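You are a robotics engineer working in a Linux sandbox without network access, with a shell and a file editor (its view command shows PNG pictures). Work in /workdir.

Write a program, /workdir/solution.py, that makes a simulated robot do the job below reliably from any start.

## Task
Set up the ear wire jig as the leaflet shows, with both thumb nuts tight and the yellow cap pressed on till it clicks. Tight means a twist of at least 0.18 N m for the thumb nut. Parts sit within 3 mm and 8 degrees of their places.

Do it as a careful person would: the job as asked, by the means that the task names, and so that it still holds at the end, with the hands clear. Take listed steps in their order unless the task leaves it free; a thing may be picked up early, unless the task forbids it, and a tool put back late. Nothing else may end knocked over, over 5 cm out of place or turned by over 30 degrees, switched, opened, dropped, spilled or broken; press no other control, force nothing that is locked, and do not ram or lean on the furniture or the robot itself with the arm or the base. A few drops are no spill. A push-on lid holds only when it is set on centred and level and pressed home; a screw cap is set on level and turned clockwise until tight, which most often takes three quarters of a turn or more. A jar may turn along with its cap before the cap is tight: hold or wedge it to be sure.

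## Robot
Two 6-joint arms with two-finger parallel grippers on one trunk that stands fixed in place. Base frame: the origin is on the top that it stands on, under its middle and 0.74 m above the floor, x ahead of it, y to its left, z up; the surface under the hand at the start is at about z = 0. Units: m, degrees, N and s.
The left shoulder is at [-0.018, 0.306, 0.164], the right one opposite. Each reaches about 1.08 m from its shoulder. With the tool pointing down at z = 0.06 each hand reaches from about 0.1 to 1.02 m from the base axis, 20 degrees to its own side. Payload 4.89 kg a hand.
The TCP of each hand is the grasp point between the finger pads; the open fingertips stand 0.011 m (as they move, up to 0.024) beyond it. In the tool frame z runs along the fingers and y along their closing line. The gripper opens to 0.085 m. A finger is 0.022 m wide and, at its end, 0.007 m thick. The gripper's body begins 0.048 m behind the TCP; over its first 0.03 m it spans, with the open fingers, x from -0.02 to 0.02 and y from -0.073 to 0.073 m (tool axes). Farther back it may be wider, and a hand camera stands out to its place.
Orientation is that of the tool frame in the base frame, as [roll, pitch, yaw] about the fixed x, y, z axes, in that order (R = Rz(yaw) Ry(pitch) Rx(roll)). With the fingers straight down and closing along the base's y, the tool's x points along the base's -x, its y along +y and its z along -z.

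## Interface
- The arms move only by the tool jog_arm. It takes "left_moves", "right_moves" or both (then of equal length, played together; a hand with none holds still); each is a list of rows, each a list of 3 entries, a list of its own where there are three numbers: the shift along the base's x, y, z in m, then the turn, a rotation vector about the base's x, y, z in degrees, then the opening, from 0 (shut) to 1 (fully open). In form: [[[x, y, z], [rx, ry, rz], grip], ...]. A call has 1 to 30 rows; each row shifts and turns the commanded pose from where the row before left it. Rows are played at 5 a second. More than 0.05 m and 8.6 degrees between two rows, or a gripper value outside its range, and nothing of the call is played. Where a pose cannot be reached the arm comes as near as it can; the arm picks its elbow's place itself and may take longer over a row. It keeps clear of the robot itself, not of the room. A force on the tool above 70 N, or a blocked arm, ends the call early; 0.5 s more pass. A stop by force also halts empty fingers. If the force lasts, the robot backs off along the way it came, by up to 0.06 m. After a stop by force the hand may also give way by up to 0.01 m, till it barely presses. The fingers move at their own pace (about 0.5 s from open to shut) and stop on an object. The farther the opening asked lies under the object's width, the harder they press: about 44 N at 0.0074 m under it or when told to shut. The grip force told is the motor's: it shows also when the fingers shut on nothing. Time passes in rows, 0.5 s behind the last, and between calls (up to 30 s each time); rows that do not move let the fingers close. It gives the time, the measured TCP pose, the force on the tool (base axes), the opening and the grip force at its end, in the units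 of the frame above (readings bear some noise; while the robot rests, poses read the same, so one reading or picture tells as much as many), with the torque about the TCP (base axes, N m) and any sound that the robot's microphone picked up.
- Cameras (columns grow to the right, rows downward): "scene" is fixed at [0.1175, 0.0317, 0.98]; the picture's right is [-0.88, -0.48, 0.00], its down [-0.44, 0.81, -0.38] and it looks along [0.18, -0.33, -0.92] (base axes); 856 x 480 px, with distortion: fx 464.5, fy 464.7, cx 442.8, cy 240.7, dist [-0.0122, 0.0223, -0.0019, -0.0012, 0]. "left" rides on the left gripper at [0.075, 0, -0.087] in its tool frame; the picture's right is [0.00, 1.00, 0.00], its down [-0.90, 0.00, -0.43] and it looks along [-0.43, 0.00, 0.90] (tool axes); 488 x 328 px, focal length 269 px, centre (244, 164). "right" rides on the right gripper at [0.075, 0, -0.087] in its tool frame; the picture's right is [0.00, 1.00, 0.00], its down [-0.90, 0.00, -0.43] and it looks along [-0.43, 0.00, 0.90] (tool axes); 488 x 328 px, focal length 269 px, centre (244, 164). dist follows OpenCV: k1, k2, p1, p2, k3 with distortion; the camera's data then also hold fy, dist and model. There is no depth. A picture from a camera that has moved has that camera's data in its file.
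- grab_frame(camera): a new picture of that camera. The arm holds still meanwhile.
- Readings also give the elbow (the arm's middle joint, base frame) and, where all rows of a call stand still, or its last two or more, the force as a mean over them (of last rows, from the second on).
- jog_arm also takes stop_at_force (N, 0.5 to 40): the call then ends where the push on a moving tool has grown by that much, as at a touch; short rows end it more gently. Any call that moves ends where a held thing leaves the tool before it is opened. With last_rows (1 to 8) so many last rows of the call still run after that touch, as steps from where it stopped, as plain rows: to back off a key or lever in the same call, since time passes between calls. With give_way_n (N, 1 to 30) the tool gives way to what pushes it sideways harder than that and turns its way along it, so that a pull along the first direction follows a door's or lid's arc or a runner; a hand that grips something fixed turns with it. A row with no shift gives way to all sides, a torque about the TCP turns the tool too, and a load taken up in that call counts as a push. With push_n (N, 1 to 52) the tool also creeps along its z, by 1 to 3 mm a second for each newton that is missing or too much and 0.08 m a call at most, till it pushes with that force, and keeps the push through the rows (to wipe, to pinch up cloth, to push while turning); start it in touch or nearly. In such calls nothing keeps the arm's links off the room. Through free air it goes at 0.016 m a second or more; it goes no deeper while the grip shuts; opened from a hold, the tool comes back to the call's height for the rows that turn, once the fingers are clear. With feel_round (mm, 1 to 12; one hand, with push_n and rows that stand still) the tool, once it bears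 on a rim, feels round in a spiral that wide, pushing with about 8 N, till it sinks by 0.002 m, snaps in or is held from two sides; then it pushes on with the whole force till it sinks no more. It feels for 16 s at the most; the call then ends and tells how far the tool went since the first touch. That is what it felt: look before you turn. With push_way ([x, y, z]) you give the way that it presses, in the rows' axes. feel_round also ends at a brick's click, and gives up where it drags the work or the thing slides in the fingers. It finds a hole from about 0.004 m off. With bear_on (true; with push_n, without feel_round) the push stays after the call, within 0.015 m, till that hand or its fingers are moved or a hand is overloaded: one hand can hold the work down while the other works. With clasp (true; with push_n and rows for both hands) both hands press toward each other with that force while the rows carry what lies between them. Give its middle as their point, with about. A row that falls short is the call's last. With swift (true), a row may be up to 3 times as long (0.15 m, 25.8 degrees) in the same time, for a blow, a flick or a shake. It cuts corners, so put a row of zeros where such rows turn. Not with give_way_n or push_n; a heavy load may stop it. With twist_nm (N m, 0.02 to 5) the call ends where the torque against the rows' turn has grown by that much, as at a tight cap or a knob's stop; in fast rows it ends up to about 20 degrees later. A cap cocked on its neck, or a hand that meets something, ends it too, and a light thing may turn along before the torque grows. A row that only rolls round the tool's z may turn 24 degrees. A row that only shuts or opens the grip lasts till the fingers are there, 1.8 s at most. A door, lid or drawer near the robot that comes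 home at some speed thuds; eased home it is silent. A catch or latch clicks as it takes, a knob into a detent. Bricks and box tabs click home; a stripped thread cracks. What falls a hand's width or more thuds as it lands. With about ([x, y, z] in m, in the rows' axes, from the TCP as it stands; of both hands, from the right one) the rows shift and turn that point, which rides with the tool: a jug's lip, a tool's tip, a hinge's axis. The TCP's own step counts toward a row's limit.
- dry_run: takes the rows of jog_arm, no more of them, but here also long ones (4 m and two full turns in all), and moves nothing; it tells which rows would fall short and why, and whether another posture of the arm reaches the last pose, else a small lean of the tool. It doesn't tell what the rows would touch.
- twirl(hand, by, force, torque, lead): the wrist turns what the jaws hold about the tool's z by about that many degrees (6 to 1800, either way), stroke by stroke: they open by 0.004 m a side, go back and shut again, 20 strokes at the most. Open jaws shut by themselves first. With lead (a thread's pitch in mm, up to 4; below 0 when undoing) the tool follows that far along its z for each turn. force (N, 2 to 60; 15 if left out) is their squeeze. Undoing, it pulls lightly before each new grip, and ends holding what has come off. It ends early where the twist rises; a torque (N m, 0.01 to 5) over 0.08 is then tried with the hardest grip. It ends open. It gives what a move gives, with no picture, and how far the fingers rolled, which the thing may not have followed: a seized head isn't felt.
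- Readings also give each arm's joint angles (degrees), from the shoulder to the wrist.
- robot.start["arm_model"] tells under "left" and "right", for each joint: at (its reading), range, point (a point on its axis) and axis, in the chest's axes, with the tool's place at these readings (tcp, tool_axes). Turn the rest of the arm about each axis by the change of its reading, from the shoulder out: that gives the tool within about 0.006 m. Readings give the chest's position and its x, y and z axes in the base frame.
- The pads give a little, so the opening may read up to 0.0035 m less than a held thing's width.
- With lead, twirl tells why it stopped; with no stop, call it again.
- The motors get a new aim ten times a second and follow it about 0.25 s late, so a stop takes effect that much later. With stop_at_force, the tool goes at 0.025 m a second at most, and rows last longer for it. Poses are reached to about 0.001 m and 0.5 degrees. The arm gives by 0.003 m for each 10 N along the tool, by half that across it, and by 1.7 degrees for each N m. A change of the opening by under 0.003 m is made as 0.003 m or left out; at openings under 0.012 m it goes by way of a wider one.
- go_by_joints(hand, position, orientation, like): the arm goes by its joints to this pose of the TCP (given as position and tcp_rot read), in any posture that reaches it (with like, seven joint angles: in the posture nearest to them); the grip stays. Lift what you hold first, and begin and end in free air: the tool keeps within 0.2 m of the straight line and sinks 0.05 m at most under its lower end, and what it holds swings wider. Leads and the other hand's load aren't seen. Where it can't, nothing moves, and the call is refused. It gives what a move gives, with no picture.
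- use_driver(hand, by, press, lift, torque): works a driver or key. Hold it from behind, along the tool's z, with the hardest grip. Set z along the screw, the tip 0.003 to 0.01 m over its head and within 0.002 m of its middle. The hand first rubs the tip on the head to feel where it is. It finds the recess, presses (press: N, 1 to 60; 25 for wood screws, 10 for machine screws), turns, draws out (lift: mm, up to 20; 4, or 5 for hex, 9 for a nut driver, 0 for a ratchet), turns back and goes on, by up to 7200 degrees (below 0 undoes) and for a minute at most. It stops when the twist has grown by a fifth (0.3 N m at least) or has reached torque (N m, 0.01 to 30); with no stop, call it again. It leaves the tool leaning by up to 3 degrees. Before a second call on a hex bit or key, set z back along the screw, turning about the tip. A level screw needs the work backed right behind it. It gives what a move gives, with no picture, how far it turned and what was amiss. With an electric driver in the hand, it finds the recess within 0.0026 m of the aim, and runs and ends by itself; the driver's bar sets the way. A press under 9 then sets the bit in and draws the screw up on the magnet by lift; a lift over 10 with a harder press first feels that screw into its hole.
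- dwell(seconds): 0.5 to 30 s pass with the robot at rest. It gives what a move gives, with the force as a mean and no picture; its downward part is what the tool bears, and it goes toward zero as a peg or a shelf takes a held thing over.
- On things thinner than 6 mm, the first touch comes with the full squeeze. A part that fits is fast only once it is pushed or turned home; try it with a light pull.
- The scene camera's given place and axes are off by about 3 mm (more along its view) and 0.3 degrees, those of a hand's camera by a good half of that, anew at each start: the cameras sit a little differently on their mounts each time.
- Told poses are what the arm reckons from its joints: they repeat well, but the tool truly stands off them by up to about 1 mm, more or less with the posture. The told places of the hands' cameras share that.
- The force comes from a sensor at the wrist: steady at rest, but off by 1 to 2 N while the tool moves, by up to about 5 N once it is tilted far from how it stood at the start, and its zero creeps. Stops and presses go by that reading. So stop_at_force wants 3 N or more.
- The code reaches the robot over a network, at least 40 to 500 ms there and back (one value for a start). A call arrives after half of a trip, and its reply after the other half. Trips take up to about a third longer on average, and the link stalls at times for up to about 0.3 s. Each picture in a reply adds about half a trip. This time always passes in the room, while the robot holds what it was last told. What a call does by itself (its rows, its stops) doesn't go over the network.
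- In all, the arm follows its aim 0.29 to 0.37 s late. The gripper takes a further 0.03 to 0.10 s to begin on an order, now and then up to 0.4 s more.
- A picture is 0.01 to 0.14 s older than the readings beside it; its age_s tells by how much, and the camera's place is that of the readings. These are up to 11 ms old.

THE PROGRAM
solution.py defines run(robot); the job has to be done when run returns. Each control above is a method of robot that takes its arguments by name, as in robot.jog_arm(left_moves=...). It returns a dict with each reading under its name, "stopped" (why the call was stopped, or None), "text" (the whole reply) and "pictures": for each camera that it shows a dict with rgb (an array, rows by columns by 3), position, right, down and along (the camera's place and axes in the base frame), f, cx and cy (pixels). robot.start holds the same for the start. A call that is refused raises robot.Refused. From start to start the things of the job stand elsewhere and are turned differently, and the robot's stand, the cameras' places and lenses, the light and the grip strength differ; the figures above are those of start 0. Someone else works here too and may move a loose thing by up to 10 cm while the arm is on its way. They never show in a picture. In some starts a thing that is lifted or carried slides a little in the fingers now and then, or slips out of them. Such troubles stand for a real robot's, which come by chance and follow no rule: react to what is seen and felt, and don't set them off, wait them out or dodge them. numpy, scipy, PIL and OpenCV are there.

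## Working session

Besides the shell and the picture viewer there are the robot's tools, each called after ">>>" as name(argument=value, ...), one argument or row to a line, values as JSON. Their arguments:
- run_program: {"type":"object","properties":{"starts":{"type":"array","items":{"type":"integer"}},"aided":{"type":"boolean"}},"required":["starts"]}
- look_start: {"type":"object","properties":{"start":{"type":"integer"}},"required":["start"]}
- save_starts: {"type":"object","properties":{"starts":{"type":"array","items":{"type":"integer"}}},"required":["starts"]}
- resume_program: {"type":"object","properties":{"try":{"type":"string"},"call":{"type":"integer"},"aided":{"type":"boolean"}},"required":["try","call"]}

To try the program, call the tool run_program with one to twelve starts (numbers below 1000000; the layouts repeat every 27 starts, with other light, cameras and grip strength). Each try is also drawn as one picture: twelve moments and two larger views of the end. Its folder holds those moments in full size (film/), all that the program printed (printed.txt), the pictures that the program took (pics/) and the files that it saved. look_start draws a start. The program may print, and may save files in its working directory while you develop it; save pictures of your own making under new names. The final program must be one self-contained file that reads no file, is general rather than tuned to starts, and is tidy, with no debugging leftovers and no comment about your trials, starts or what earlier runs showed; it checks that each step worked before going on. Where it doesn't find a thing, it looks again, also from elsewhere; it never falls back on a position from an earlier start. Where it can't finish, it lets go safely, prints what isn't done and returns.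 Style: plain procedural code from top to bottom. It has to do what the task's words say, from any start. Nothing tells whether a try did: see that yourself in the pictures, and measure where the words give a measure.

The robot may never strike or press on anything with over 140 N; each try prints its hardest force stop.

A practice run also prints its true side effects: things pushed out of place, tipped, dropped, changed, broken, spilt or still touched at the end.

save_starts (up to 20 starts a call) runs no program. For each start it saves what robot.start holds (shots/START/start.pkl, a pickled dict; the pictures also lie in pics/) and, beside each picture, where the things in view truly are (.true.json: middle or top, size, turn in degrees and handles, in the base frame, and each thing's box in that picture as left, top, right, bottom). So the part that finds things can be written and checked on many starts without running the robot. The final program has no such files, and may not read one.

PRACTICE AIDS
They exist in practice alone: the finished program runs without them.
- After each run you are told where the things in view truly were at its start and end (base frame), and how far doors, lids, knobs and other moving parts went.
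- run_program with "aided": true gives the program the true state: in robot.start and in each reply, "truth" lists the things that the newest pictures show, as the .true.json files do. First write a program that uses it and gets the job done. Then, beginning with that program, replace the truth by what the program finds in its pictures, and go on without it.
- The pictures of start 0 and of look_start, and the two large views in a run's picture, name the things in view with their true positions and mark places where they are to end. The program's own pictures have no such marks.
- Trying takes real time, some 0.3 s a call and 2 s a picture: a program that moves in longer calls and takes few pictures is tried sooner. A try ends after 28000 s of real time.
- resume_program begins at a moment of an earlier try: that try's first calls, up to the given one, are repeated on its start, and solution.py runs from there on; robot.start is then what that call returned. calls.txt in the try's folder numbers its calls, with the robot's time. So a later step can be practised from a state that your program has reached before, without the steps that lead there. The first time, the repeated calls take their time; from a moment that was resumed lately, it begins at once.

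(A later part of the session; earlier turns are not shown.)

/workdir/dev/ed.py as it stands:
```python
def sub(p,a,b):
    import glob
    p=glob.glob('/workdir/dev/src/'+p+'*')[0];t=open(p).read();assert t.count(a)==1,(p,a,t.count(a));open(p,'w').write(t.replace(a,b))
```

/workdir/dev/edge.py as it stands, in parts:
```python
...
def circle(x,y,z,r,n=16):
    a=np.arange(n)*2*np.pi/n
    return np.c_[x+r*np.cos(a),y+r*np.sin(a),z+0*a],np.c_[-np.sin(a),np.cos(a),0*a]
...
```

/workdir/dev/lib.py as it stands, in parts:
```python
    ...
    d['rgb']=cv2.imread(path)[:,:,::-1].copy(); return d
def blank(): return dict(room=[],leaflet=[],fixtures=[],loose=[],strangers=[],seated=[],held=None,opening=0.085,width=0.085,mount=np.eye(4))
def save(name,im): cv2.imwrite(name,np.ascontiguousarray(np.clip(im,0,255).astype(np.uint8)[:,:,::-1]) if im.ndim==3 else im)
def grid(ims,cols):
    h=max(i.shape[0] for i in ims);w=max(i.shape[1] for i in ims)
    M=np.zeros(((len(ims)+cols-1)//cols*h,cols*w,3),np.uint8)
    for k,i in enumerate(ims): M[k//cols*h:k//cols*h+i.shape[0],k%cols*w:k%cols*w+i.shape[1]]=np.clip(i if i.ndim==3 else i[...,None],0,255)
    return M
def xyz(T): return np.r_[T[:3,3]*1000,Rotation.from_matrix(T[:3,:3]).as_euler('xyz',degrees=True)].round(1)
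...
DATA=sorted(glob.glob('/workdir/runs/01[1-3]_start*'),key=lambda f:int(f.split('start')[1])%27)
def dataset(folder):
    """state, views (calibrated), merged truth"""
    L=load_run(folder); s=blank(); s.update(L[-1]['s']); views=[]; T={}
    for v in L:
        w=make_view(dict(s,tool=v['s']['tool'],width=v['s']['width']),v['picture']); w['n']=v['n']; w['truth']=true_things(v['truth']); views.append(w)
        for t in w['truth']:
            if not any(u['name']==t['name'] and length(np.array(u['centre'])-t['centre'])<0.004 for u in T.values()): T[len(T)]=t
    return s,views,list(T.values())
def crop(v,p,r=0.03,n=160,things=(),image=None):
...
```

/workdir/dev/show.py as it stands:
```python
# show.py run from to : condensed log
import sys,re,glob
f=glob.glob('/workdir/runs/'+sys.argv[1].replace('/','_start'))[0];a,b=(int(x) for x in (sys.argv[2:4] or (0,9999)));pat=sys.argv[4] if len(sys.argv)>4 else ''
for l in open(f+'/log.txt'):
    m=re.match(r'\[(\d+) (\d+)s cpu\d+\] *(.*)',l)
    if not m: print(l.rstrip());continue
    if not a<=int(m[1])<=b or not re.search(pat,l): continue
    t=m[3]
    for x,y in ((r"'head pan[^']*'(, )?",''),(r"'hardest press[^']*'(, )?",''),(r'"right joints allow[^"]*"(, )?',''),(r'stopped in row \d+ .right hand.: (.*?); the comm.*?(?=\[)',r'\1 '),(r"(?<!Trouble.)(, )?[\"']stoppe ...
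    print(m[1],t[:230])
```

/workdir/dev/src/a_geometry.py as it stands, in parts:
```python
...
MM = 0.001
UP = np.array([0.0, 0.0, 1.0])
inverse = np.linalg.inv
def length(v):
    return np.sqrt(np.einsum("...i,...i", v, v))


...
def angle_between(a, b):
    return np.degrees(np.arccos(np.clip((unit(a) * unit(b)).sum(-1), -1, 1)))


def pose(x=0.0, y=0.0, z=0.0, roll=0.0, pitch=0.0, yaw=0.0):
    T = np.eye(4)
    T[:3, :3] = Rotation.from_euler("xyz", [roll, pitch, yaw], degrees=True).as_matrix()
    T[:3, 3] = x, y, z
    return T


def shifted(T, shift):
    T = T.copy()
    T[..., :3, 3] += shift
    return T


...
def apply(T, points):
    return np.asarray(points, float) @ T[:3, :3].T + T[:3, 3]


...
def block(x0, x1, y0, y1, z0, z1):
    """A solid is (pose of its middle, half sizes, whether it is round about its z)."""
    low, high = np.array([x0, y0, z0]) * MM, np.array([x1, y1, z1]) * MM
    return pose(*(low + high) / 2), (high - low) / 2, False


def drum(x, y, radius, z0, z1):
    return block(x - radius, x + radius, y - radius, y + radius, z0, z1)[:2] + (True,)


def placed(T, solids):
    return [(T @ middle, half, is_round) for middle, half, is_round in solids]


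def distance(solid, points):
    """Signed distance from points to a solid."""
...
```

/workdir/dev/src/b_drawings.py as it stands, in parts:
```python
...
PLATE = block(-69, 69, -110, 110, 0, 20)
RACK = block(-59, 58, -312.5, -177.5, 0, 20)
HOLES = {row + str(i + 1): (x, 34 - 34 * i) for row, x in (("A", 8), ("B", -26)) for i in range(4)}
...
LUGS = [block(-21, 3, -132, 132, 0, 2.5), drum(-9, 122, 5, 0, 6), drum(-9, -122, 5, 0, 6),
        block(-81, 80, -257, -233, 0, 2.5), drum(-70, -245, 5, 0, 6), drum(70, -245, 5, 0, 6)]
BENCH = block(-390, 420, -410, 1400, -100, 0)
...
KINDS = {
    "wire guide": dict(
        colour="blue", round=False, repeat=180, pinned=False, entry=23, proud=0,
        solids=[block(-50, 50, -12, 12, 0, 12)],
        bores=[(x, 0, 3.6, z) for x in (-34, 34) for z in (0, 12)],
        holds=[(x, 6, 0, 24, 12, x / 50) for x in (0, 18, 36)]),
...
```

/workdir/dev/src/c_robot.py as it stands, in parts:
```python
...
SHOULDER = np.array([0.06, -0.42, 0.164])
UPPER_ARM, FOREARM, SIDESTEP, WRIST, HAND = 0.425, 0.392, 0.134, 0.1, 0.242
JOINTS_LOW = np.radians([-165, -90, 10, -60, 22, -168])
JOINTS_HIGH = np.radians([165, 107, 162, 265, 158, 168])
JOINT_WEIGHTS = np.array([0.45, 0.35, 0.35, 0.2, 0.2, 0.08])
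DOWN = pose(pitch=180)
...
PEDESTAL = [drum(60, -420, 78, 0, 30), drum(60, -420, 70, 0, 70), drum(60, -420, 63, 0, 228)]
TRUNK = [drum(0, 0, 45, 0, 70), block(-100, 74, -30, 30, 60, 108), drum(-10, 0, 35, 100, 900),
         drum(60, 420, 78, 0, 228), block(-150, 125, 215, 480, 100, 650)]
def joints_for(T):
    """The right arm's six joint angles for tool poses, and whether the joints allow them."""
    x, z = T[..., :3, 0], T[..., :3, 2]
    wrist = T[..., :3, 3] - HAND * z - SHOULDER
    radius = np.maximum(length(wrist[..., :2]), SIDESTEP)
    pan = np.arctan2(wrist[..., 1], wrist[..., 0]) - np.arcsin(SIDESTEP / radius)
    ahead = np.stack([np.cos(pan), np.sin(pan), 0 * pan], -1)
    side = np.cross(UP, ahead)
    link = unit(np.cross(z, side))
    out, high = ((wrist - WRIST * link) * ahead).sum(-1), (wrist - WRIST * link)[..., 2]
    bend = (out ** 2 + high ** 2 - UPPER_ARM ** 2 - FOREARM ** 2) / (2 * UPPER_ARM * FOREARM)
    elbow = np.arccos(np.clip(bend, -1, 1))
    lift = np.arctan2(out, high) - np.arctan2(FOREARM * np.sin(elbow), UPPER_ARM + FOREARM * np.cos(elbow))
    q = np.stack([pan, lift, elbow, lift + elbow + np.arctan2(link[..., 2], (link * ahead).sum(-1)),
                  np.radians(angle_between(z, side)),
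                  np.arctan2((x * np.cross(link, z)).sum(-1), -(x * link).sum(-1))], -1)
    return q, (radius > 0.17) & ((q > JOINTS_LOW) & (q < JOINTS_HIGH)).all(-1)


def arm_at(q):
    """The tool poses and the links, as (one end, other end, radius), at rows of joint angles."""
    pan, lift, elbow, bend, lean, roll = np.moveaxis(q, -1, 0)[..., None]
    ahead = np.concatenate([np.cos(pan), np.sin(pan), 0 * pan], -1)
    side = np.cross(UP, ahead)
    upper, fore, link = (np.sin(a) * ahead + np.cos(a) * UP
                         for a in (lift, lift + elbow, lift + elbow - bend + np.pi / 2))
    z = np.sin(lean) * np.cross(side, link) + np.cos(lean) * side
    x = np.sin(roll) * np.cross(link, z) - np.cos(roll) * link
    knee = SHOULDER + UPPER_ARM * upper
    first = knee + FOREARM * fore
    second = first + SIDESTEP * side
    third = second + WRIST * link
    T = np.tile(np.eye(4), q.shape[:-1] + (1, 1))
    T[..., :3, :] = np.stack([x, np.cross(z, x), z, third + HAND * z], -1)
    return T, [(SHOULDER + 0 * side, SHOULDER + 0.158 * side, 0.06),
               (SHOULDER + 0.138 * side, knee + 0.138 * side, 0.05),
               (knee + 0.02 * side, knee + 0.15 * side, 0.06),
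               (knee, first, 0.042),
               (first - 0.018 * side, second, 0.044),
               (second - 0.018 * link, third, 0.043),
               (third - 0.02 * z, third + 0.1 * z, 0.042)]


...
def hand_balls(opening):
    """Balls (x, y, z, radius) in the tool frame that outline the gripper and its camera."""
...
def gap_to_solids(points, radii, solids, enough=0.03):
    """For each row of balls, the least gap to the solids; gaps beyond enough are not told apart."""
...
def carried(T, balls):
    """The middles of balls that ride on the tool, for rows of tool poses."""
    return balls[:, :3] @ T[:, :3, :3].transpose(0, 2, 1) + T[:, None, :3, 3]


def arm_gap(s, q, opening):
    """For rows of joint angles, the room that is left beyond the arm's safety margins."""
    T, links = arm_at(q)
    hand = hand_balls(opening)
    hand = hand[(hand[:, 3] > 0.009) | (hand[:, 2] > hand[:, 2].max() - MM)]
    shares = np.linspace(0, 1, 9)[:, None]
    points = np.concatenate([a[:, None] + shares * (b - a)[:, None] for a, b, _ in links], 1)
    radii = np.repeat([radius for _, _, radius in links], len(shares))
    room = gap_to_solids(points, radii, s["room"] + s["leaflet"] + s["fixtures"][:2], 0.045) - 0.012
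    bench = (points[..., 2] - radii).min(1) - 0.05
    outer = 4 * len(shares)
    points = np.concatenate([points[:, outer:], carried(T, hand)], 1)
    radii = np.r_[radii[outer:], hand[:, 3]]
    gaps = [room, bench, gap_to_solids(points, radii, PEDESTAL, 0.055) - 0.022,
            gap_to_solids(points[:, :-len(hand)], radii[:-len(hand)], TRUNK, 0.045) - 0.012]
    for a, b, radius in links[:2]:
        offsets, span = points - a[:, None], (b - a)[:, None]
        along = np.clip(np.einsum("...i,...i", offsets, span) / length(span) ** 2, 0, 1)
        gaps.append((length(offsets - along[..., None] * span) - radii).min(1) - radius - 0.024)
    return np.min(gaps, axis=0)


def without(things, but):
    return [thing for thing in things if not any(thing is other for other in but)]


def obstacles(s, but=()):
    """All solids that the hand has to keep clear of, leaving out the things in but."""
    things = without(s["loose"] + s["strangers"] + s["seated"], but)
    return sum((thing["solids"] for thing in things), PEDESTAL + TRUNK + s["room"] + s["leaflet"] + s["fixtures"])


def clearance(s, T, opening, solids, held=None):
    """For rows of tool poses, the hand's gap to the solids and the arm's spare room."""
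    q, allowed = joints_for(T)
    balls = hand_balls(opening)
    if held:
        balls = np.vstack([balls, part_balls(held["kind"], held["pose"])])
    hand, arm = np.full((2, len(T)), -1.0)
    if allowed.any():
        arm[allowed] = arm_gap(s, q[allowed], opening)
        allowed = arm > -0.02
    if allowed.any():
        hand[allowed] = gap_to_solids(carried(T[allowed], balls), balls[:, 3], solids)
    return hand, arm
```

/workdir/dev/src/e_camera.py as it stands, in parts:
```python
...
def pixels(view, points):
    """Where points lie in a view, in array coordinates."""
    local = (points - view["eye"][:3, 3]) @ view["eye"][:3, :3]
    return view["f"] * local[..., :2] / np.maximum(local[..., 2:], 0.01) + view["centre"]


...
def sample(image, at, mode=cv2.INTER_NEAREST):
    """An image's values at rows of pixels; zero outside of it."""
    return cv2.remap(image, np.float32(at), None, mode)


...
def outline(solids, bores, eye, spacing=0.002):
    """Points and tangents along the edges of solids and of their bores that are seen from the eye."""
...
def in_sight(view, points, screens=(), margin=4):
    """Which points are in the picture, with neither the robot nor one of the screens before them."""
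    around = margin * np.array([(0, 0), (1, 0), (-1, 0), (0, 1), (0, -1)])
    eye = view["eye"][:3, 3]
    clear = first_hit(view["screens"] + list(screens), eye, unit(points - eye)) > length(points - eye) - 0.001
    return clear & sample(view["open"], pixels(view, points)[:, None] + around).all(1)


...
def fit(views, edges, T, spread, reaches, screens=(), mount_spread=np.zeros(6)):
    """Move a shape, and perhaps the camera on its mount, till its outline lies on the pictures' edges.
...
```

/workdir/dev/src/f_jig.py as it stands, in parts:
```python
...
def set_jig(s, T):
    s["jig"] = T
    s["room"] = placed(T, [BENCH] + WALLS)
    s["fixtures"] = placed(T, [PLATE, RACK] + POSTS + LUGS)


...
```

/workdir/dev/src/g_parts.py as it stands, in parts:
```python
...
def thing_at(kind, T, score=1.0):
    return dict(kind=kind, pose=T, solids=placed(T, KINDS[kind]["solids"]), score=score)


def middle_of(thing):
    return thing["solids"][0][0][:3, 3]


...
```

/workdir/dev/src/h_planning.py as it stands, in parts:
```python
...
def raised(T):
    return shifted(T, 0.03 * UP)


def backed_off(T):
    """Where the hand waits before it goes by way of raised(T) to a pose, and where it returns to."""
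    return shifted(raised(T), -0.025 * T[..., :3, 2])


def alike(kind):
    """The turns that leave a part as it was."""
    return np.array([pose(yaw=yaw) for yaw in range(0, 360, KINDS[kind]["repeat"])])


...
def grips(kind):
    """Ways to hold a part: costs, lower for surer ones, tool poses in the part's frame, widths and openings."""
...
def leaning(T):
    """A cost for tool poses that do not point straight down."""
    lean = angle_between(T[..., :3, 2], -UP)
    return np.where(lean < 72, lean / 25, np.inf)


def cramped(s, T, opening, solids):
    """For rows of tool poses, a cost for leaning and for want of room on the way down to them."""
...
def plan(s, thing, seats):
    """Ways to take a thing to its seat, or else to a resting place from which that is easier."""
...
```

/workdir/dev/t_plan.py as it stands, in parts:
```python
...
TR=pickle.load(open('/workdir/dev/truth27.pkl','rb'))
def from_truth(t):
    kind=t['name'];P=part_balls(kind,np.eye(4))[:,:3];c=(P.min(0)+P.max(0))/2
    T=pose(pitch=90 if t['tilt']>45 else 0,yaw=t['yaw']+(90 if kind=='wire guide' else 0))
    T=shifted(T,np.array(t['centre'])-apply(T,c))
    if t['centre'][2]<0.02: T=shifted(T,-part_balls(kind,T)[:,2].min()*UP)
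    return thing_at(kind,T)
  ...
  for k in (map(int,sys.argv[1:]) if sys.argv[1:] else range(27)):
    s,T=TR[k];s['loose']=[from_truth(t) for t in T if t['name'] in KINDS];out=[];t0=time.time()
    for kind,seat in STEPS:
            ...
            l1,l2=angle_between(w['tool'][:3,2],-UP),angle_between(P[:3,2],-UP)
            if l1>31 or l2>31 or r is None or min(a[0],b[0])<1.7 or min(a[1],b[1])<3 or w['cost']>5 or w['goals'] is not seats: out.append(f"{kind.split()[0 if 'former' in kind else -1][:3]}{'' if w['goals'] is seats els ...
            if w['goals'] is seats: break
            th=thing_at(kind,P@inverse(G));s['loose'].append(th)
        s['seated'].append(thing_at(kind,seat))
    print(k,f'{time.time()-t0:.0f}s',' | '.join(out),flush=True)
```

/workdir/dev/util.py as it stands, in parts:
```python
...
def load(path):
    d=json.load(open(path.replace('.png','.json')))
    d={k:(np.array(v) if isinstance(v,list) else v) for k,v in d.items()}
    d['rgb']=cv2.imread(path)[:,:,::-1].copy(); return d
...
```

```bash
cd /workdir && cat > /tmp/e.py <<'E'
exec(open('/workdir/dev/ed.py').read())
sub('c_','''    """The right arm's six joint angles for tool poses, and whether the joints allow them."""''','''    """The right arm's six joint angles for tool poses."""''')
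sub('c_','''    q = np.stack([pan, lift, elbow, lift + elbow + np.arctan2(link[..., 2], (link * ahead).sum(-1)),
                  np.radians(angle_between(z, side)),
                  np.arctan2((x * np.cross(link, z)).sum(-1), -(x * link).sum(-1))], -1)
    return q, (radius > 0.17) & ((q > JOINTS_LOW) & (q < JOINTS_HIGH)).all(-1)
''','''    return np.stack([pan, lift, elbow, lift + elbow + np.arctan2(link[..., 2], (link * ahead).sum(-1)),
                     np.radians(angle_between(z, side)),
                     np.arctan2((x * np.cross(link, z)).sum(-1), -(x * link).sum(-1))], -1)
''')
sub('c_','''               (third - 0.02 * z, third + 0.1 * z, 0.042)]
''','''               (third - 0.02 * z, third + 0.1 * z, 0.042),
               (first - 0.08 * fore, first + 0.004 * fore, 0.061),
               (SHOULDER + 0.138 * side, SHOULDER + 0.138 * side + 0.1 * upper, 0.076)]
''')
sub('c_','''    outer = 4 * len(shares)
    points = np.concatenate([points[:, outer:], carried(T, hand)], 1)
    radii = np.r_[radii[outer:], hand[:, 3]]
''','''    wrist = slice(4 * len(shares), 7 * len(shares))
    points = np.concatenate([points[:, wrist], carried(T, hand)], 1)
    radii = np.r_[radii[wrist], hand[:, 3]]
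''')
sub('c_','''    for a, b, radius in links[:2]:
''','''    for (a, b, _), radius in zip(links, (0.089, 0.084)):
''')
sub('c_',''' - radii).min(1) - radius - 0.024)''',''' - radii).min(1) - radius)''')
sub('c_','''    q, allowed = joints_for(T)
''','''    q = joints_for(T)
''')
sub('c_','''    hand, arm = np.full((2, len(T)), -1.0)
    if allowed.any():
        arm[allowed] = arm_gap(s, q[allowed], opening)
        allowed = arm > -0.02
    if allowed.any():
        hand[allowed] = gap_to_solids(carried(T[allowed], balls), balls[:, 3], solids)
    return hand, arm
''','''    off_axis = length((T[:, :3, 3] - HAND * T[:, :3, 2] - SHOULDER)[:, :2])
    arm = np.minimum(off_axis - 0.16, 0.01 + 0.1 * np.minimum(q - JOINTS_LOW, JOINTS_HIGH - q).min(1))
    hand = np.zeros(len(T))
    if (rows := arm > -0.02).any():
        arm[rows] = np.minimum(arm[rows], arm_gap(s, q[rows], opening))
    if (rows := arm > -0.02).any():
        hand[rows] = gap_to_solids(carried(T[rows], balls), balls[:, 3], solids)
    return hand, arm
''')
sub('c_','''    return np.min(gaps, axis=0)
''','''    gaps += [length((q - barred) * JOINT_WEIGHTS) / 3 - 0.015 for barred in s["barred"]]
    return np.min(gaps, axis=0)
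''')
E
python /tmp/e.py; grep -n "joints_for(" dev/src/*.py | grep -v "def " | cut -c1-170; python - <<'E'
import pickle
st=pickle.load(open('/workdir/shots/0/start.pkl','rb'));m=st['arm_model']['right']
print([j.get('range') for j in (m['joints'] if isinstance(m,dict) and 'joints' in m else m)])
E
python dev/show.py 014/56 0 200 twirl | cut -c1-100; grep -h -m2 twirl runs/014_start56/log.txt | sed 's/.* w 0/w 0/' | cut -c1-600
```

```text
dev/src/c_robot.py:152:    q = joints_for(T)
dev/src/d_motion.py:72:    end_joints, end_gaps = joints_for(ends)[0], gaps(ends)
dev/src/d_motion.py:76:    nodes = [np.r_[pan, q[1:5], roll] for q in joints_for(posts)[0]
dev/src/e_camera.py:29:    for a, b, radius in arm_at(joints_for(T)[0])[1][:6]:
dev/src/e_camera.py:73:    cost = length((joints_for(T)[0] - joints_for(s["aim"])[0]) * JOINT_WEIGHTS)
dev/src/h_planning.py:71:            swing = length((joints_for(takes[i])[0][:, None] - joints_for(puts[i])[0]) * JOINT_WEIGHTS)
dev/src/h_planning.py:111:    cost += length((joints_for(poses)[0] - joints_for(s["aim"])[0]) * JOINT_WEIGHTS) / 2
107 twirl 0 {hand: right by: 900 force: 30 torque: .28 lead: 1} [.3508 -.4977 .0633] [-179.3 -.4 -.1
108 twirl 0 {hand: right by: 900 force: 30 torque: .28 lead: 1} [.3509 -.4976 .06] [-179.9 -.1 -.3] 
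109 twirl 0 {hand: right by: 900 force: 30 torque: .28 lead: 1} [.3504 -.4978 .0591] [179.7 -.2 44.8
145 twirl 0 {hand: right by: 900 force: 30 torque: .28 lead: 1} [.2833 -.4976 .0652] [179.9 .8 -29.9
146 twirl 0 {hand: right by: 900 force: 30 torque: .28 lead: 1} [.2846 -.4991 .0628] [-178.9 1 -19.7
147 twirl 0 {hand: right by: 900 force: 30 torque: .28 lead: 1} [.2832 -.4976 .0614] [179.8 -1.5 152
w 0.036 0.1  ['head pan, tilt: [-43.1, 58.9]', 'fingers rolled: 900.0', 'strokes: 6']
w 0.036 0.0  ['head pan, tilt: [-43.1, 58.9]', 'fingers rolled: 900.0', 'strokes: 6']Traceback (most recent call last):
  File "<stdin>", line 3, in <module>
AttributeError: 'str' object has no attribute 'get'
```

```bash
cd /workdir && sed -i -E 's/joints_for\((ends|posts|T|poses|s\["aim"\]|takes\[i\]|puts\[i\])\)\[0\]/joints_for(\1)/g' dev/src/*.py && cat > /tmp/e.py <<'E'
exec(open('/workdir/dev/ed.py').read())
sub('c_','''off_axis - 0.16, 0.01 + 0.1 * np.minimum(q - JOINTS_LOW, JOINTS_HIGH - q).min(1))''','''off_axis - 0.165, 0.1 * np.minimum(q - JOINTS_LOW, JOINTS_HIGH - q).min(1))''')
sub('c_','''[165, 107, 162, 265, 158, 168]''','''[165, 107, 168, 265, 158, 168]''')
sub('z_','''held=None,
''','''held=None, barred=[],
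''')
E
python /tmp/e.py; sed -i 's/held=None,opening/held=None,barred=[],opening/' dev/lib.py
sed -i "s#s,T=TR\[k\];s\['loose'\]=\[from_truth(t) for t in T if t\['name'\] in KINDS\]#s,T=TR[k];s['barred']=[];s['loose']=[from_truth(t) for t in T if t['name'] in KINDS]#" dev/t_plan.py; ls /tmp/det*.pkl | wc -l; sed -n 1,40p dev/t_survey.py | cut -c1-200
```

```text
27
exec(open('/workdir/dev/lib.py').read())
def centre(t):
    P=part_balls(t['kind'],np.eye(4))[:,:3];return apply(t['pose'],(P.min(0)+P.max(0))/2)
def report(s,T):
    out=[];used=set();lo=1
    for t in T:
        if t['name'] not in KINDS: continue
        c=[(length(centre(u)-t['centre']),i) for i,u in enumerate(s['loose']) if u['kind']==t['name']]
        d,i=min(c,default=(9,0))
        if d>0.02: out.append(f"MISS {t['name']} {t['centre']} t{t['tilt']}");continue
        u=s['loose'][i];used.add(i);tilt=angle_between(u['pose'][:3,2],UP);lo=min(lo,u['score'])
        if d>0.003 or abs(tilt-t['tilt'])>15 or u['score']<0.65: out.append(f"off {t['name']} {d*1000:.1f} tilt {tilt:.0f}/{t['tilt']} {u['score']:.2f}")
    for i,u in enumerate(s['loose']):
        if i not in used:
            t=min(T,key=lambda t:length(centre(u)-t['centre']))
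            out.append(f"FALSE {u['kind']} {u['score']:.2f} "+(t['name'] if length(centre(u)-t['centre'])<0.03 else str(xyz(inverse(s['jig'])@u['pose'])[:3].round())))
    return f'low {lo:.2f} strangers {len(s["strangers"])} '+'; '.join(out)
if __name__=='__main__':
  for k in (map(int,sys.argv[1:]) if sys.argv[1:] else range(27)):
    s,V,T=dataset(DATA[k]);t=time.time();take_stock(s,V[2:15]);print(k,f'{time.time()-t:.0f}s',report(s,T),flush=True)
```

```bash
cd /workdir && mkdir -p dev/det && cp /tmp/det*.pkl dev/det/ && python - <<'E'
import pickle
d=pickle.load(open('/workdir/dev/det/det0.pkl','rb'));print(type(d), list(d) if isinstance(d,dict) else [type(x) for x in d])
t=open('/workdir/dev/t_plan.py').read()
t=t.replace("s['loose']=[from_truth(t) for t in T if t['name'] in KINDS]","s['loose']=[best(k,t) for t in T if t['name'] in KINDS]")
t=t.replace("if __name__","""def best(k,t):
    d=pickle.load(open(f'/workdir/dev/det/det{k}.pkl','rb'));d=d if isinstance(d,dict) else d[0];u=from_truth(t)
    c=[x for x in d['loose'] if x['kind']==t['name'] and min(distance(o,np.array(t['centre'])) for o in x['solids'])<0.006 and abs(angle_between(x['pose'][:3,2],UP)-t['tilt'])<15]
    return thing_at(t['name'],c[0]['pose']) if c and (t['tilt']>45 or 'lever' in t['name']) else u
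if __name__""")
t=t.replace("        s['seated'].append(thing_at(kind,seat))","""        if 'nut' in kind:
            P=np.array([pose(*apply(seat,[0,0,.005]))@pose(yaw=b)@pose(pitch=l)@pose(yaw=y-b)@pose(z=.0235)@DOWN for l in range(0,9) for b in range(0,360,30) for y in range(0,360,30)])
            h,a=clearance(s,P,0.034,obstacles(s));a=np.where(h>.0012,a,-1).reshape(9,-1).max(1)
            if a[0]<0.004: out.append(f'twirl {(a*1000).round()}')
        s['seated'].append(thing_at(kind,seat))""")
open('/workdir/dev/t_plan.py','w').write(t)
E
cat > dev/plan.sh <<'E'
export OMP_NUM_THREADS=1
python dev/t_plan.py $(seq 0 2 26) > /tmp/p0 2>&1 & python dev/t_plan.py $(seq 1 2 26) > /tmp/p1 2>&1; wait; cat /tmp/p0 /tmp/p1 | sort -n > /tmp/plan.txt
E
sed -i "s/if l1>31 or l2>31 or r is None or min(a\[0\],b\[0\])<1.7 or min(a\[1\],b\[1\])<3 or w\['cost'\]>5 or/if r is None or min(a[1],b[1])<2 or w['cost']>7 or/" dev/t_plan.py; time bash dev/plan.sh; cat /tmp/plan.txt
```

```text
<class 'dict'> ['room', 'leaflet', 'fixtures', 'loose', 'strangers', 'seated', 'held', 'opening', 'width', 'mount', 'tool', 'aim', 'jig', 'bench colour']
0 14s 
1 104s lar>rest c4.0 24/25 h2.2,2.5 a12,28 | peg>rest c5.4 20/20 h2.1,1.9 a5,33 | peg c8.9 50/40 h2.0,2.4 a17,21
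2 13s 
3 15s 
4 105s peg c9.7 40/50 h1.9,2.4 a11,25 | peg>rest c2.9 0/0 h1.7,1.9 a33,33 | peg c8.9 50/40 h2.0,2.4 a13,9
5 14s 
6 10s 
7 13s 
8 47s sma c7.7 50/50 h20.5,3.0 a12,33
9 13s 
10 42s peg c7.4 40/40 h16.5,2.4 a7,10
11 13s 
12 38s NONE stop peg
13 76s peg>rest c5.8 0/0 h2.0,1.9 a-1,33 | peg c9.4 30/60 h2.0,2.4 a7,9
14 13s 
15 72s twirl [ 1.  4.  8. 11. 15. 18. 22. 23. 24.] | NONE large former | peg c9.3 30/60 h1.7,2.4 a30,13
16 38s lar>rest c1.5 0/0 h7.4,6.4 a33,33
17 11s 
18 10s 
19 111s sma>rest c6.1 40/40 h3.2,3.1 a7,20 | sma c7.0 40/50 h3.3,2.5 a33,26 | NONE stop peg
20 39s sma>rest c1.7 0/0 h4.6,5.3 a33,33
21 69s peg>rest c3.1 0/0 h2.2,1.9 a9,33 | peg c8.9 50/40 h2.0,2.4 a25,23
22 7s twirl [ 2.  6.  9. 13. 16. 20. 22. 23. 24.]
23 11s 
24 11s 
25 32s lar>rest c2.2 15/15 h5.3,5.9 a13,33
26 72s sma>rest c7.1 30/30 h3.4,3.1 a-2,25 | NONE stop peg
real	9m13.941s
user	16m31.937s
sys	0m1.256s
```

```bash
cd /workdir && cat > /tmp/a.py <<'E'
__name__='x';exec(open('/workdir/dev/t_plan.py').read())
for k in (12,15,19,26,13):
    s,T=TR[k];s['barred']=[];s['loose']=[best(k,t) for t in T if t['name'] in KINDS]
    for th in s['loose']:
        if not KINDS[th['kind']]['pinned']: continue
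        so=obstacles(s,[t for t in s['loose'] if t is th or t['kind']!='stop peg'])
        c,G,w,op=grips(th['kind']);m=op==op.min();G=G[m]
        P=(th['pose']@alike(th['kind'])@G[:,None]);tl=np.repeat(angle_between(G[:,:3,2],-UP),24);P=P.reshape(-1,4,4);ok=np.isfinite(leaning(P));P=P[ok];tl=tl[ok]
        h,a=clearance(s,P,op.min(),so);cr=cramped(s,P,op.min(),so)
        if cr.min()>1.5 or th['pose'][2,2]<.5: print(k,th['kind'],xyz(inverse(s['jig'])@th['pose']),'base',xyz(th['pose'])[:2],'best arm',(a[h>.0012].max(initial=-1)*1000).round(),'cr',cr.min().round(1),'grip tilts',np.unique(tl[np.isfinite(cr)].round()))
E
OMP_NUM_THREADS=1 python /tmp/a.py
```

```text
12 small former [-125.3 -237.4    0.     0.     0.   -37.1] base [ 205. -517.] best arm 33.0 cr 1.6 grip tilts [40. 50. 60.]
12 stop peg [-223.4 -269.2    0.     0.     0.   -97.1] base [ 107. -549.] best arm -5.0 cr inf grip tilts []
15 large former [  84.6 -329.3   16.7  -91.    90.     0. ] base [ 365.3 -708.7] best arm -1000.0 cr inf grip tilts []
15 stop peg [  63.9 -195.5    6.   176.1   89.9  172.1] base [ 344.5 -574.9] best arm 33.0 cr 0.8 grip tilts [ 40.  50.  60.  70.  80.  90. 100.]
19 small former [ -79.1 -316.9   10.7 -175.9   89.9   20.2] base [ 251.2 -647. ] best arm 30.0 cr 1.6 grip tilts [130. 140. 150.]
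19 stop peg [ -83.6   65.1    6.3   -2.    90.  -176.8] base [ 246.9 -264.9] best arm 33.0 cr 1.1 grip tilts [100. 110. 120. 130.]
26 stop peg [  65.8 -227.6    6.6   -0.7   89.6   89.6] base [ 397.3 -507.9] best arm -1000.0 cr inf grip tilts []
26 small former [-153.   -13.6   10.8  161.2   90.     0. ] base [ 177.7 -294.6] best arm 33.0 cr 1.6 grip tilts [120. 130. 140. 150.]
13 stop peg [ -71.9 -200.8    6.3 -178.7   89.9    3.7] base [ 258.4 -631.1] best arm 28.0 cr 2.3 grip tilts [ 90. 120. 130. 140.]<sys>:0: UserWarning: Gimbal lock detected. Setting third angle to zero since it is not possible to uniquely determine all angles.
```

```bash
cd /workdir && cat > /tmp/a.py <<'E'
__name__='x';exec(open('/workdir/dev/t_plan.py').read())
ims=[]
for k,p in ((12,(.107,-.549)),(15,(.365,-.709)),(19,(.247,-.265)),(26,(.397,-.508))):
    s,V,T=dataset(DATA[k]);p=np.r_[p,0.01];th=min([best(k,t) for t in T if t['name'] in KINDS],key=lambda t:length(middle_of(t)-p))
    V=[v for v in V if in_sight(v,p[None],s['room'][1:],25)[0]];V.sort(key=lambda v:length(v['eye'][:3,3]-p))
    for v in (V+V)[:3]:
        im=crop(v,p,0.075,380,[th]);P,_=outline(s['fixtures'],[],v['eye'][:3,3],0.004);rr=0.075/((p-v['eye'][:3,3])@v['eye'][:3,2])*v['f']
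        for q in (pixels(v,P)-pixels(v,p)+rr)/(2*rr)*379: cv2.circle(im,(int(q[0]),int(q[1])),1,(255,0,0),-1)
        ims.append(im)
    print([ (t['name'],t['centre'],t['tilt']) for t in T if length(np.array(t['centre'])-p)<0.08])
save('/tmp/m.png',grid([ims[j*3+i] for i in range(2) for j in range(4)],4))
E
OMP_NUM_THREADS=1 python /tmp/a.py 2>&1 | tail -5
```

```text
[('stop peg', [0.107, -0.549, 0.017], 0)]
[('large former', [0.365, -0.692, 0.017], 90)]
[('stop peg', [0.23, -0.267, 0.006], 90)]
[('stop peg', [0.396, -0.49, 0.006], 90)]
```

View /tmp/m.png

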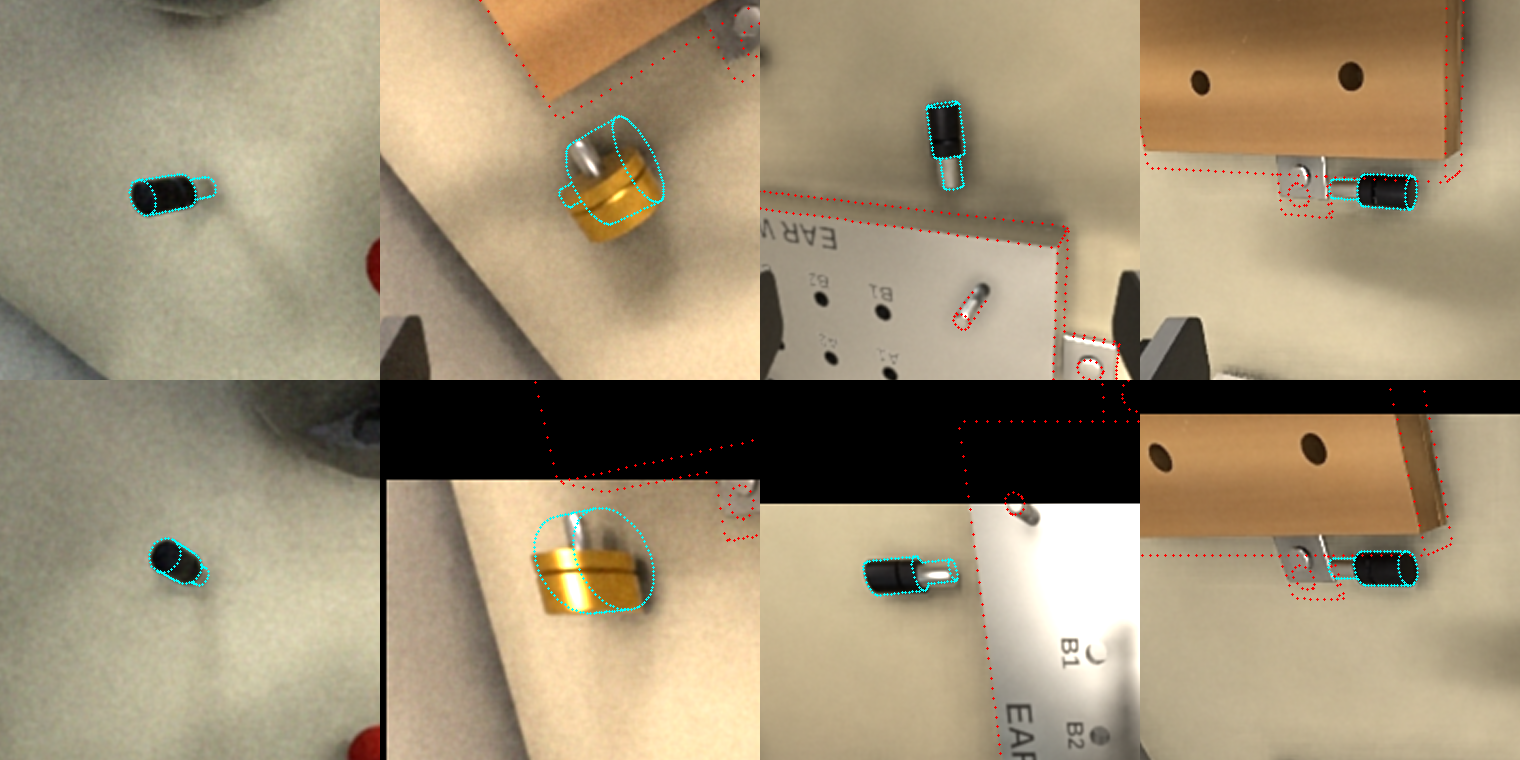

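```bash
cd /workdir && cat > /tmp/a.py <<'E'
exec(open('/workdir/dev/lib.py').read())
ims=[]
for k in range(27):
    s,V,T=dataset(DATA[k]);p=apply(s['jig'],[0,-.245,.02])
    V=[v for v in V if in_sight(v,p[None],s['room'][1:],70)[0]];V.sort(key=lambda v:length((v['eye'][:3,3]-p)[:2]))
    print(k,xyz(s['jig'])[5],end=' | ')
    if not V or k not in(0,1,2,4,12,13,15,19,22,26): continue
    x,y=np.mgrid[.1:-.1:300j,-.145:-.345:300j];im=np.ascontiguousarray(sample(V[0]['image'],pixels(V[0],apply(s['jig'],np.dstack([x,y,0*x+.02]))),cv2.INTER_LINEAR).astype(np.uint8))
    cv2.rectangle(im,(int((177.5-145)*1.5),int((100-58)*1.5)),(int((312.5-145)*1.5),int(159*1.5)),(255,0,0));cv2.putText(im,str(k),(5,20),0,.7,(0,0,255),2);ims.append(im)
save('/tmp/m.png',grid(ims,5))
E
OMP_NUM_THREADS=1 python /tmp/a.py 2>&1 | tail -5
```

```text
0 0.1 | 1 0.0 | 2 -0.1 | 3 -0.0 | 4 -0.0 | 5 0.4 | 6 -0.1 | 7 -0.0 | 8 0.5 | 9 -0.1 | 10 0.2 | 11 0.0 | 12 0.1 | 13 0.0 | 14 0.0 | 15 0.0 | 16 0.1 | 17 -0.2 | 18 0.1 | 19 -0.0 | 20 0.1 | 21 0.1 | 22 -0.1 | 23 0.3 | 24 0.1 | 25 -0.2 | 26 0.2 | 
```

View /tmp/m.png

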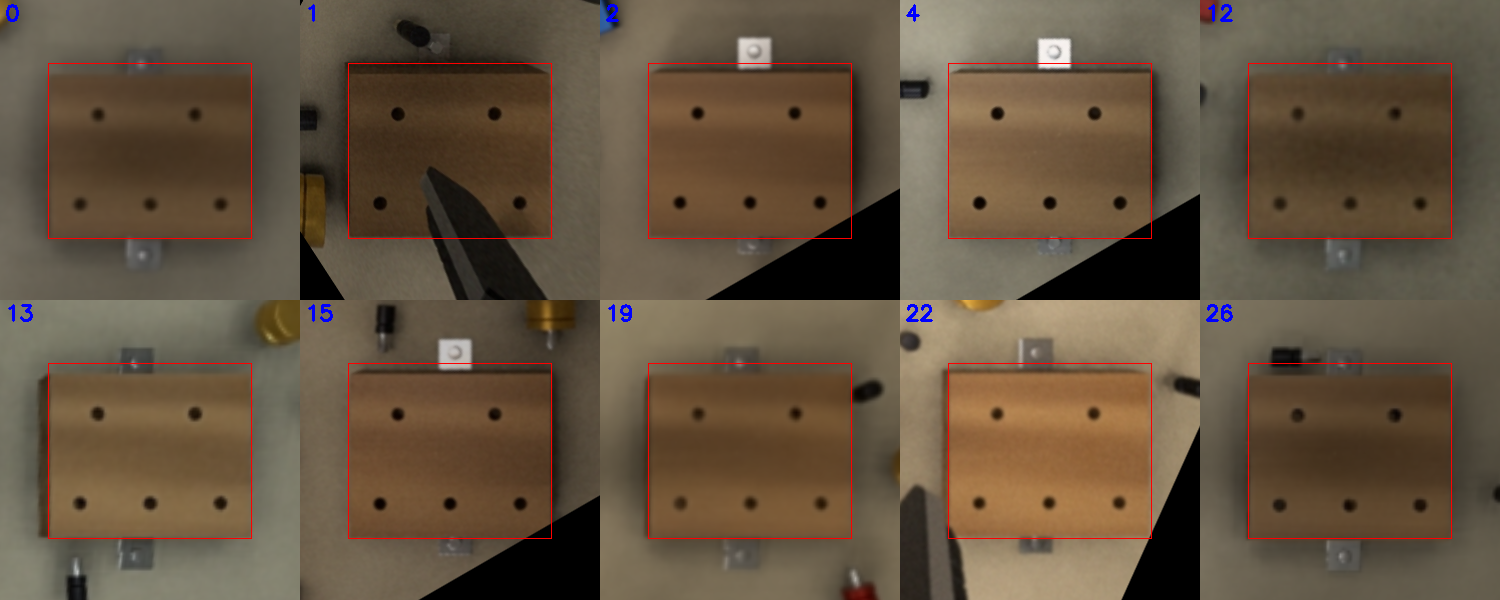

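```bash
cd /workdir && cat > /tmp/a.py <<'E'
exec(open('/workdir/dev/lib.py').read())
def edge(sol,sel,bores=[]):
    def e(eye):
        P,t=outline(sol,bores,eye,0.002);m=sel(P/MM);return P[m],t[m]
    return e
R=[block(-58.5,51,-312.5,-177.5,0,20)];H=[(x,y,4.2,20) for x,y in((24,-210.3),(24,-275),(-36,-198.3),(-36,-245),(-36,-291.7))]
for k in (2,4,12,13,15,19,22,21):
    s,V,T=dataset(DATA[k]);p=apply(s['jig'],[0,-.245,.02]);J=pose(*s['jig'][:3,3])
    V=[v for v in V if in_sight(v,p[None],s['room'][1:],10)[0]];o=[]
    for sol,sel,sp,b in((R,lambda P:(P[:,2]>19.9)&(abs(P[:,0]+4)<50)&(abs(P[:,1]+245)<60),[1,1,1],H),(R,lambda P:(P[:,2]>19.9)&(P[:,0]>50.9),[1,0,0],[]),(R,lambda P:(P[:,2]>19.9)&(P[:,0]<-58.4),[1,0,0],[]),
       ([block(51,73,-253.5,-231.5,0,2.5)],lambda P:(P[:,2]>2.4)&(P[:,0]>54),[1,1,0],[]),([block(-81,-59,-253.5,-231.5,0,2.5)],lambda P:(P[:,2]>2.4)&(P[:,0]<-62),[1,1,0],[])):
        F,_,sup=fit(V,edge(sol,sel,b),J,np.r_[sp,0,0,0]*.003,(4,3,2,1.5),s['room'][1:]+placed(J,R)*(sol is not R));o.append(((F-J)[:3,3]*1000).round(1).tolist()+[round(sup,1)])
    print(k,len(V),str(o).replace('np.float64',''))
E
OMP_NUM_THREADS=1 python /tmp/a.py 2>&1 | tail -8
```

```text
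2 5 [[0.2, 0.0, -0.4, (1.0)], [0.2, 0.0, 0.0, (1.0)], [-0.6, 0.0, 0.0, (1.0)], [0.0, -3.0, 0.0, (1.0)], [0.0, -3.0, 0.0, (0.9)]]
4 5 [[0.2, -0.0, -0.2, (1.0)], [0.2, 0.0, 0.0, (1.0)], [-0.2, 0.0, 0.0, (1.0)], [-0.3, -2.5, 0.0, (1.0)], [0.3, -2.8, 0.0, (1.0)]]
12 4 [[0.2, 0.1, -0.3, (1.0)], [0.1, 0.0, 0.0, (1.0)], [-0.1, 0.0, 0.0, (0.9)], [-0.6, -2.2, 0.0, (0.9)], [1.3, -2.4, 0.0, (0.9)]]
13 6 [[-0.0, -0.0, -0.3, (1.0)], [0.2, 0.0, 0.0, (0.9)], [-0.4, 0.0, 0.0, (1.0)], [-0.5, -2.8, 0.0, (0.9)], [0.0, -2.8, 0.0, (1.0)]]
15 4 [[0.0, 0.0, -0.4, (1.0)], [0.1, 0.0, 0.0, (1.0)], [-0.3, 0.0, 0.0, (0.9)], [-0.5, -2.6, 0.0, (0.8)], [0.0, -2.8, 0.0, (1.0)]]
19 6 [[-0.0, -0.3, 0.0, (0.9)], [0.0, 0.0, 0.0, (1.0)], [-0.4, 0.0, 0.0, (1.0)], [-0.4, -3.0, 0.0, (0.8)], [0.5, -2.6, 0.0, (0.8)]]
22 6 [[-0.1, 0.2, -0.3, (0.8)], [-0.2, 0.0, 0.0, (0.9)], [-0.6, 0.0, 0.0, (1.0)], [-0.7, -2.7, 0.0, (0.9)], [-0.2, -3.0, 0.0, (0.9)]]
21 5 [[0.2, 0.2, 0.0, (1.0)], [0.3, 0.0, 0.0, (1.0)], [-0.1, 0.0, 0.0, (1.0)], [-0.4, -2.3, 0.0, (0.6)], [0.5, -2.8, 0.0, (1.0)]]
```

```bash
cd /workdir && cat > /tmp/e.py <<'E'
exec(open('/workdir/dev/ed.py').read())
sub('b_','block(-59, 58, -312.5','block(-59, 51, -312.5')
sub('b_','block(-81, 80, -257, -233, 0, 2.5), drum(-70, -245, 5, 0, 6), drum(70, -245, 5, 0, 6)','block(-81, 73, -256, -234, 0, 2.5), drum(-70, -245, 5, 0, 6), drum(62, -245, 5, 0, 6)')
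E
python /tmp/e.py; sed -i "s/s\['barred'\]=\[\];s\['loose'\]/s['barred']=[];set_jig(s,s['jig']);s['loose']/" dev/t_plan.py; sed -i "s/s.update(L\[-1\]\['s'\]); views/s.update(L[-1]['s']); set_jig(s,s['jig']); views/" dev/lib.py
cat > /tmp/a.py <<'E'
__name__='x';exec(open('/workdir/dev/t_plan.py').read())
s,T=TR[12];s['barred']=[];set_jig(s,s['jig']);s['loose']=[];so=obstacles(s);sh=np.linspace(0,1,30)[:,None]
th=thing_at('stop peg',pose(.107,-.549))
c,G,w,op=grips('stop peg');m=op==op.min();G=G[m];c=c[m];tl=angle_between(G[:,:3,2],-UP).round()
Y=np.array([pose(yaw=y) for y in range(0,360,3)])
for t in (30,40,50,60,70,80):
    P=(th['pose']@Y@G[tl==t][:,None]).reshape(-1,4,4);h,a=clearance(s,P,op.min(),so);h=gap_to_solids(carried(P,hand_balls(op.min())),hand_balls(op.min())[:,3],so)
    i=np.where(h>.001,a,-9).argmax();q=joints_for(P[i]);L=arm_at(q)[1];hb=hand_balls(op.min())
    print(t,xyz(P[i]),np.degrees(q).round(),round(a[i]*1000,1),round(h[i]*1000,1),'sill',[int((distance(s['room'][3],A+sh*(B-A)).min()-r)*1000) for A,B,r in L],'wall',min(int((distance(s['room'][1],A+sh*(B-A)).min()-r)*1000) for A,B,r in L),'ped',(gap_to_solids(carried(P[i:i+1],hb),hb[:,3],PEDESTAL,.1)*1000).round())
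E
OMP_NUM_THREADS=1 python /tmp/a.py 2>&1 | tail -8
```

```text
30 [ 104.2 -549.3   39.7 -180.    30.  -174. ] [-175.  -66.  161.   66.   90.  180.] -20.2 2.1 sill [28, 10, 274, 15, -35, -61, -55, -4, -15] wall 67 ped [2.]
40 [  95.3 -555.    38.8 -180.    40.  -153. ] [-152.  -26.  157.   91.   90. -179.] -20.0 13.1 sill [28, -13, 239, -36, -46, -61, -28, -56, -39] wall 31 ped [30.]
50 [  92.7 -552.8   37.2 -180.    50.  -165. ] [-164.  -17.  157.   90.   89. -179.] -20.0 13.1 sill [28, -45, 230, -19, -60, -60, 5, -39, -74] wall 58 ped [18.]
60 [  84.8 -550.2   34.8  180.   -60.     3. ] [-178.   -7.  158.   91.   91.   -0.] -22.4 4.4 sill [28, -62, 235, 9, -33, -47, 45, -9, -86] wall 66 ped [4.]
70 [ 122.2 -544.9   38.7 -180.   -70.  -165. ] [-41.  12. 151. 106. 141. -27.] -4.7 16.4 sill [45, 101, 229, 27, 48, 134, 167, 12, 78] wall 90 ped [32.]
80 [  85.5 -549.    28.1  180.    80.   180. ] [-181.   22.  153.   95.   91.  180.] -28.5 -52.2 sill [28, -68, 207, 19, 40, 23, 137, 0, -79] wall 66 ped [-0.]
```

```bash
cd /workdir && cat > /tmp/e.py <<'E'
exec(open('/workdir/dev/ed.py').read())
t=open('/workdir/dev/src/c_robot.py').read()
a=t.index('    gaps = [room, bench');b=t.index('def without')
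t=t[:a]+'''    own = [gap_to_solids(points, radii, PEDESTAL, 0.055) - 0.022,
           gap_to_solids(points[:, :-len(hand)], radii[:-len(hand)], TRUNK, 0.045) - 0.012]
    for (a, b, _), radius in zip(links, (0.089, 0.084)):
        offsets, span = points - a[:, None], (b - a)[:, None]
        along = np.clip(np.einsum("...i,...i", offsets, span) / length(span) ** 2, 0, 1)
        own.append((length(offsets - along[..., None] * span) - radii).min(1) - radius)
    # The robot keeps clear of itself in any case, so a want of room there counts for less.
    own = np.min(own, axis=0)
    barred = [length((q - other) * JOINT_WEIGHTS) / 3 - 0.015 for other in s["barred"]]
    return np.min([room, bench, np.maximum(own, own / 4)] + barred, axis=0)


'''+t[b:]
open('/workdir/dev/src/c_robot.py','w').write(t)
E
python /tmp/e.py
cat > /tmp/a.py <<'E'
__name__='x';exec(open('/workdir/dev/t_plan.py').read())
s,T=TR[12];s['barred']=[];set_jig(s,s['jig']);s['loose']=[];so=obstacles(s);sh=np.linspace(0,1,30)[:,None];hb=hand_balls(.018)
for t in (50,55,60,65,70,74):
  for y in range(180,235,5):
    P=(pose(.107,-.549,.024,yaw=y)@pose(pitch=-t)@pose(z=.016)@pose(roll=180))[None];h,a=clearance(s,P,.018,so);q=joints_for(P[0]);L=arm_at(q)[1]
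    if a[0]>-0.006: print(t,y,np.degrees(q).round()[:5],[int(clearance(s,X,.018,so)[1][0]*1000) for X in (P,shifted(P,.012*UP),raised(P),backed_off(P))],round(h[0]*1000),'sill',min([int((distance(s['room'][3],A+sh*(B-A)).min()-r)*1000) for A,B,r in L]),'ped',(gap_to_solids(carried(P,hb),hb[:,3],PEDESTAL,.1)*1000).round(),'sh',int((length(apply(P[0],hb[:,:3])-SHOULDER)-hb[:,3]).min()*1000))
E
OMP_NUM_THREADS=1 python /tmp/a.py 2>&1 | tail -30
```

```text
(no output)
```

```bash
cd /workdir && sed -i 's/if a\[0\]>-0.006/if a[0]>-0.019 and y%10==0/' /tmp/a.py; OMP_NUM_THREADS=1 python /tmp/a.py 2>&1 | tail -30
```

```text
65 180 [-50.  11. 148. 106. 134.] [-13, -15, -15, 9] 10 sill -1 ped [37.] sh 154
65 190 [-45.  10. 152. 111. 138.] [-15, -18, -19, 6] 10 sill -3 ped [33.] sh 144
70 180 [-49.  16. 146. 101. 135.] [-13, -1, 0, 20] 7 sill 16 ped [38.] sh 162
70 190 [-44.  15. 149. 106. 139.] [-13, -1, -2, 23] 7 sill 16 ped [33.] sh 151
70 200 [-38.  14. 154. 112. 143.] [-13, -6, -11, 15] 7 sill 9 ped [24.] sh 140
70 210 [-33.  13. 158. 120. 147.] [-14, -19, -26, 0] 7 sill -2 ped [14.] sh 127
```

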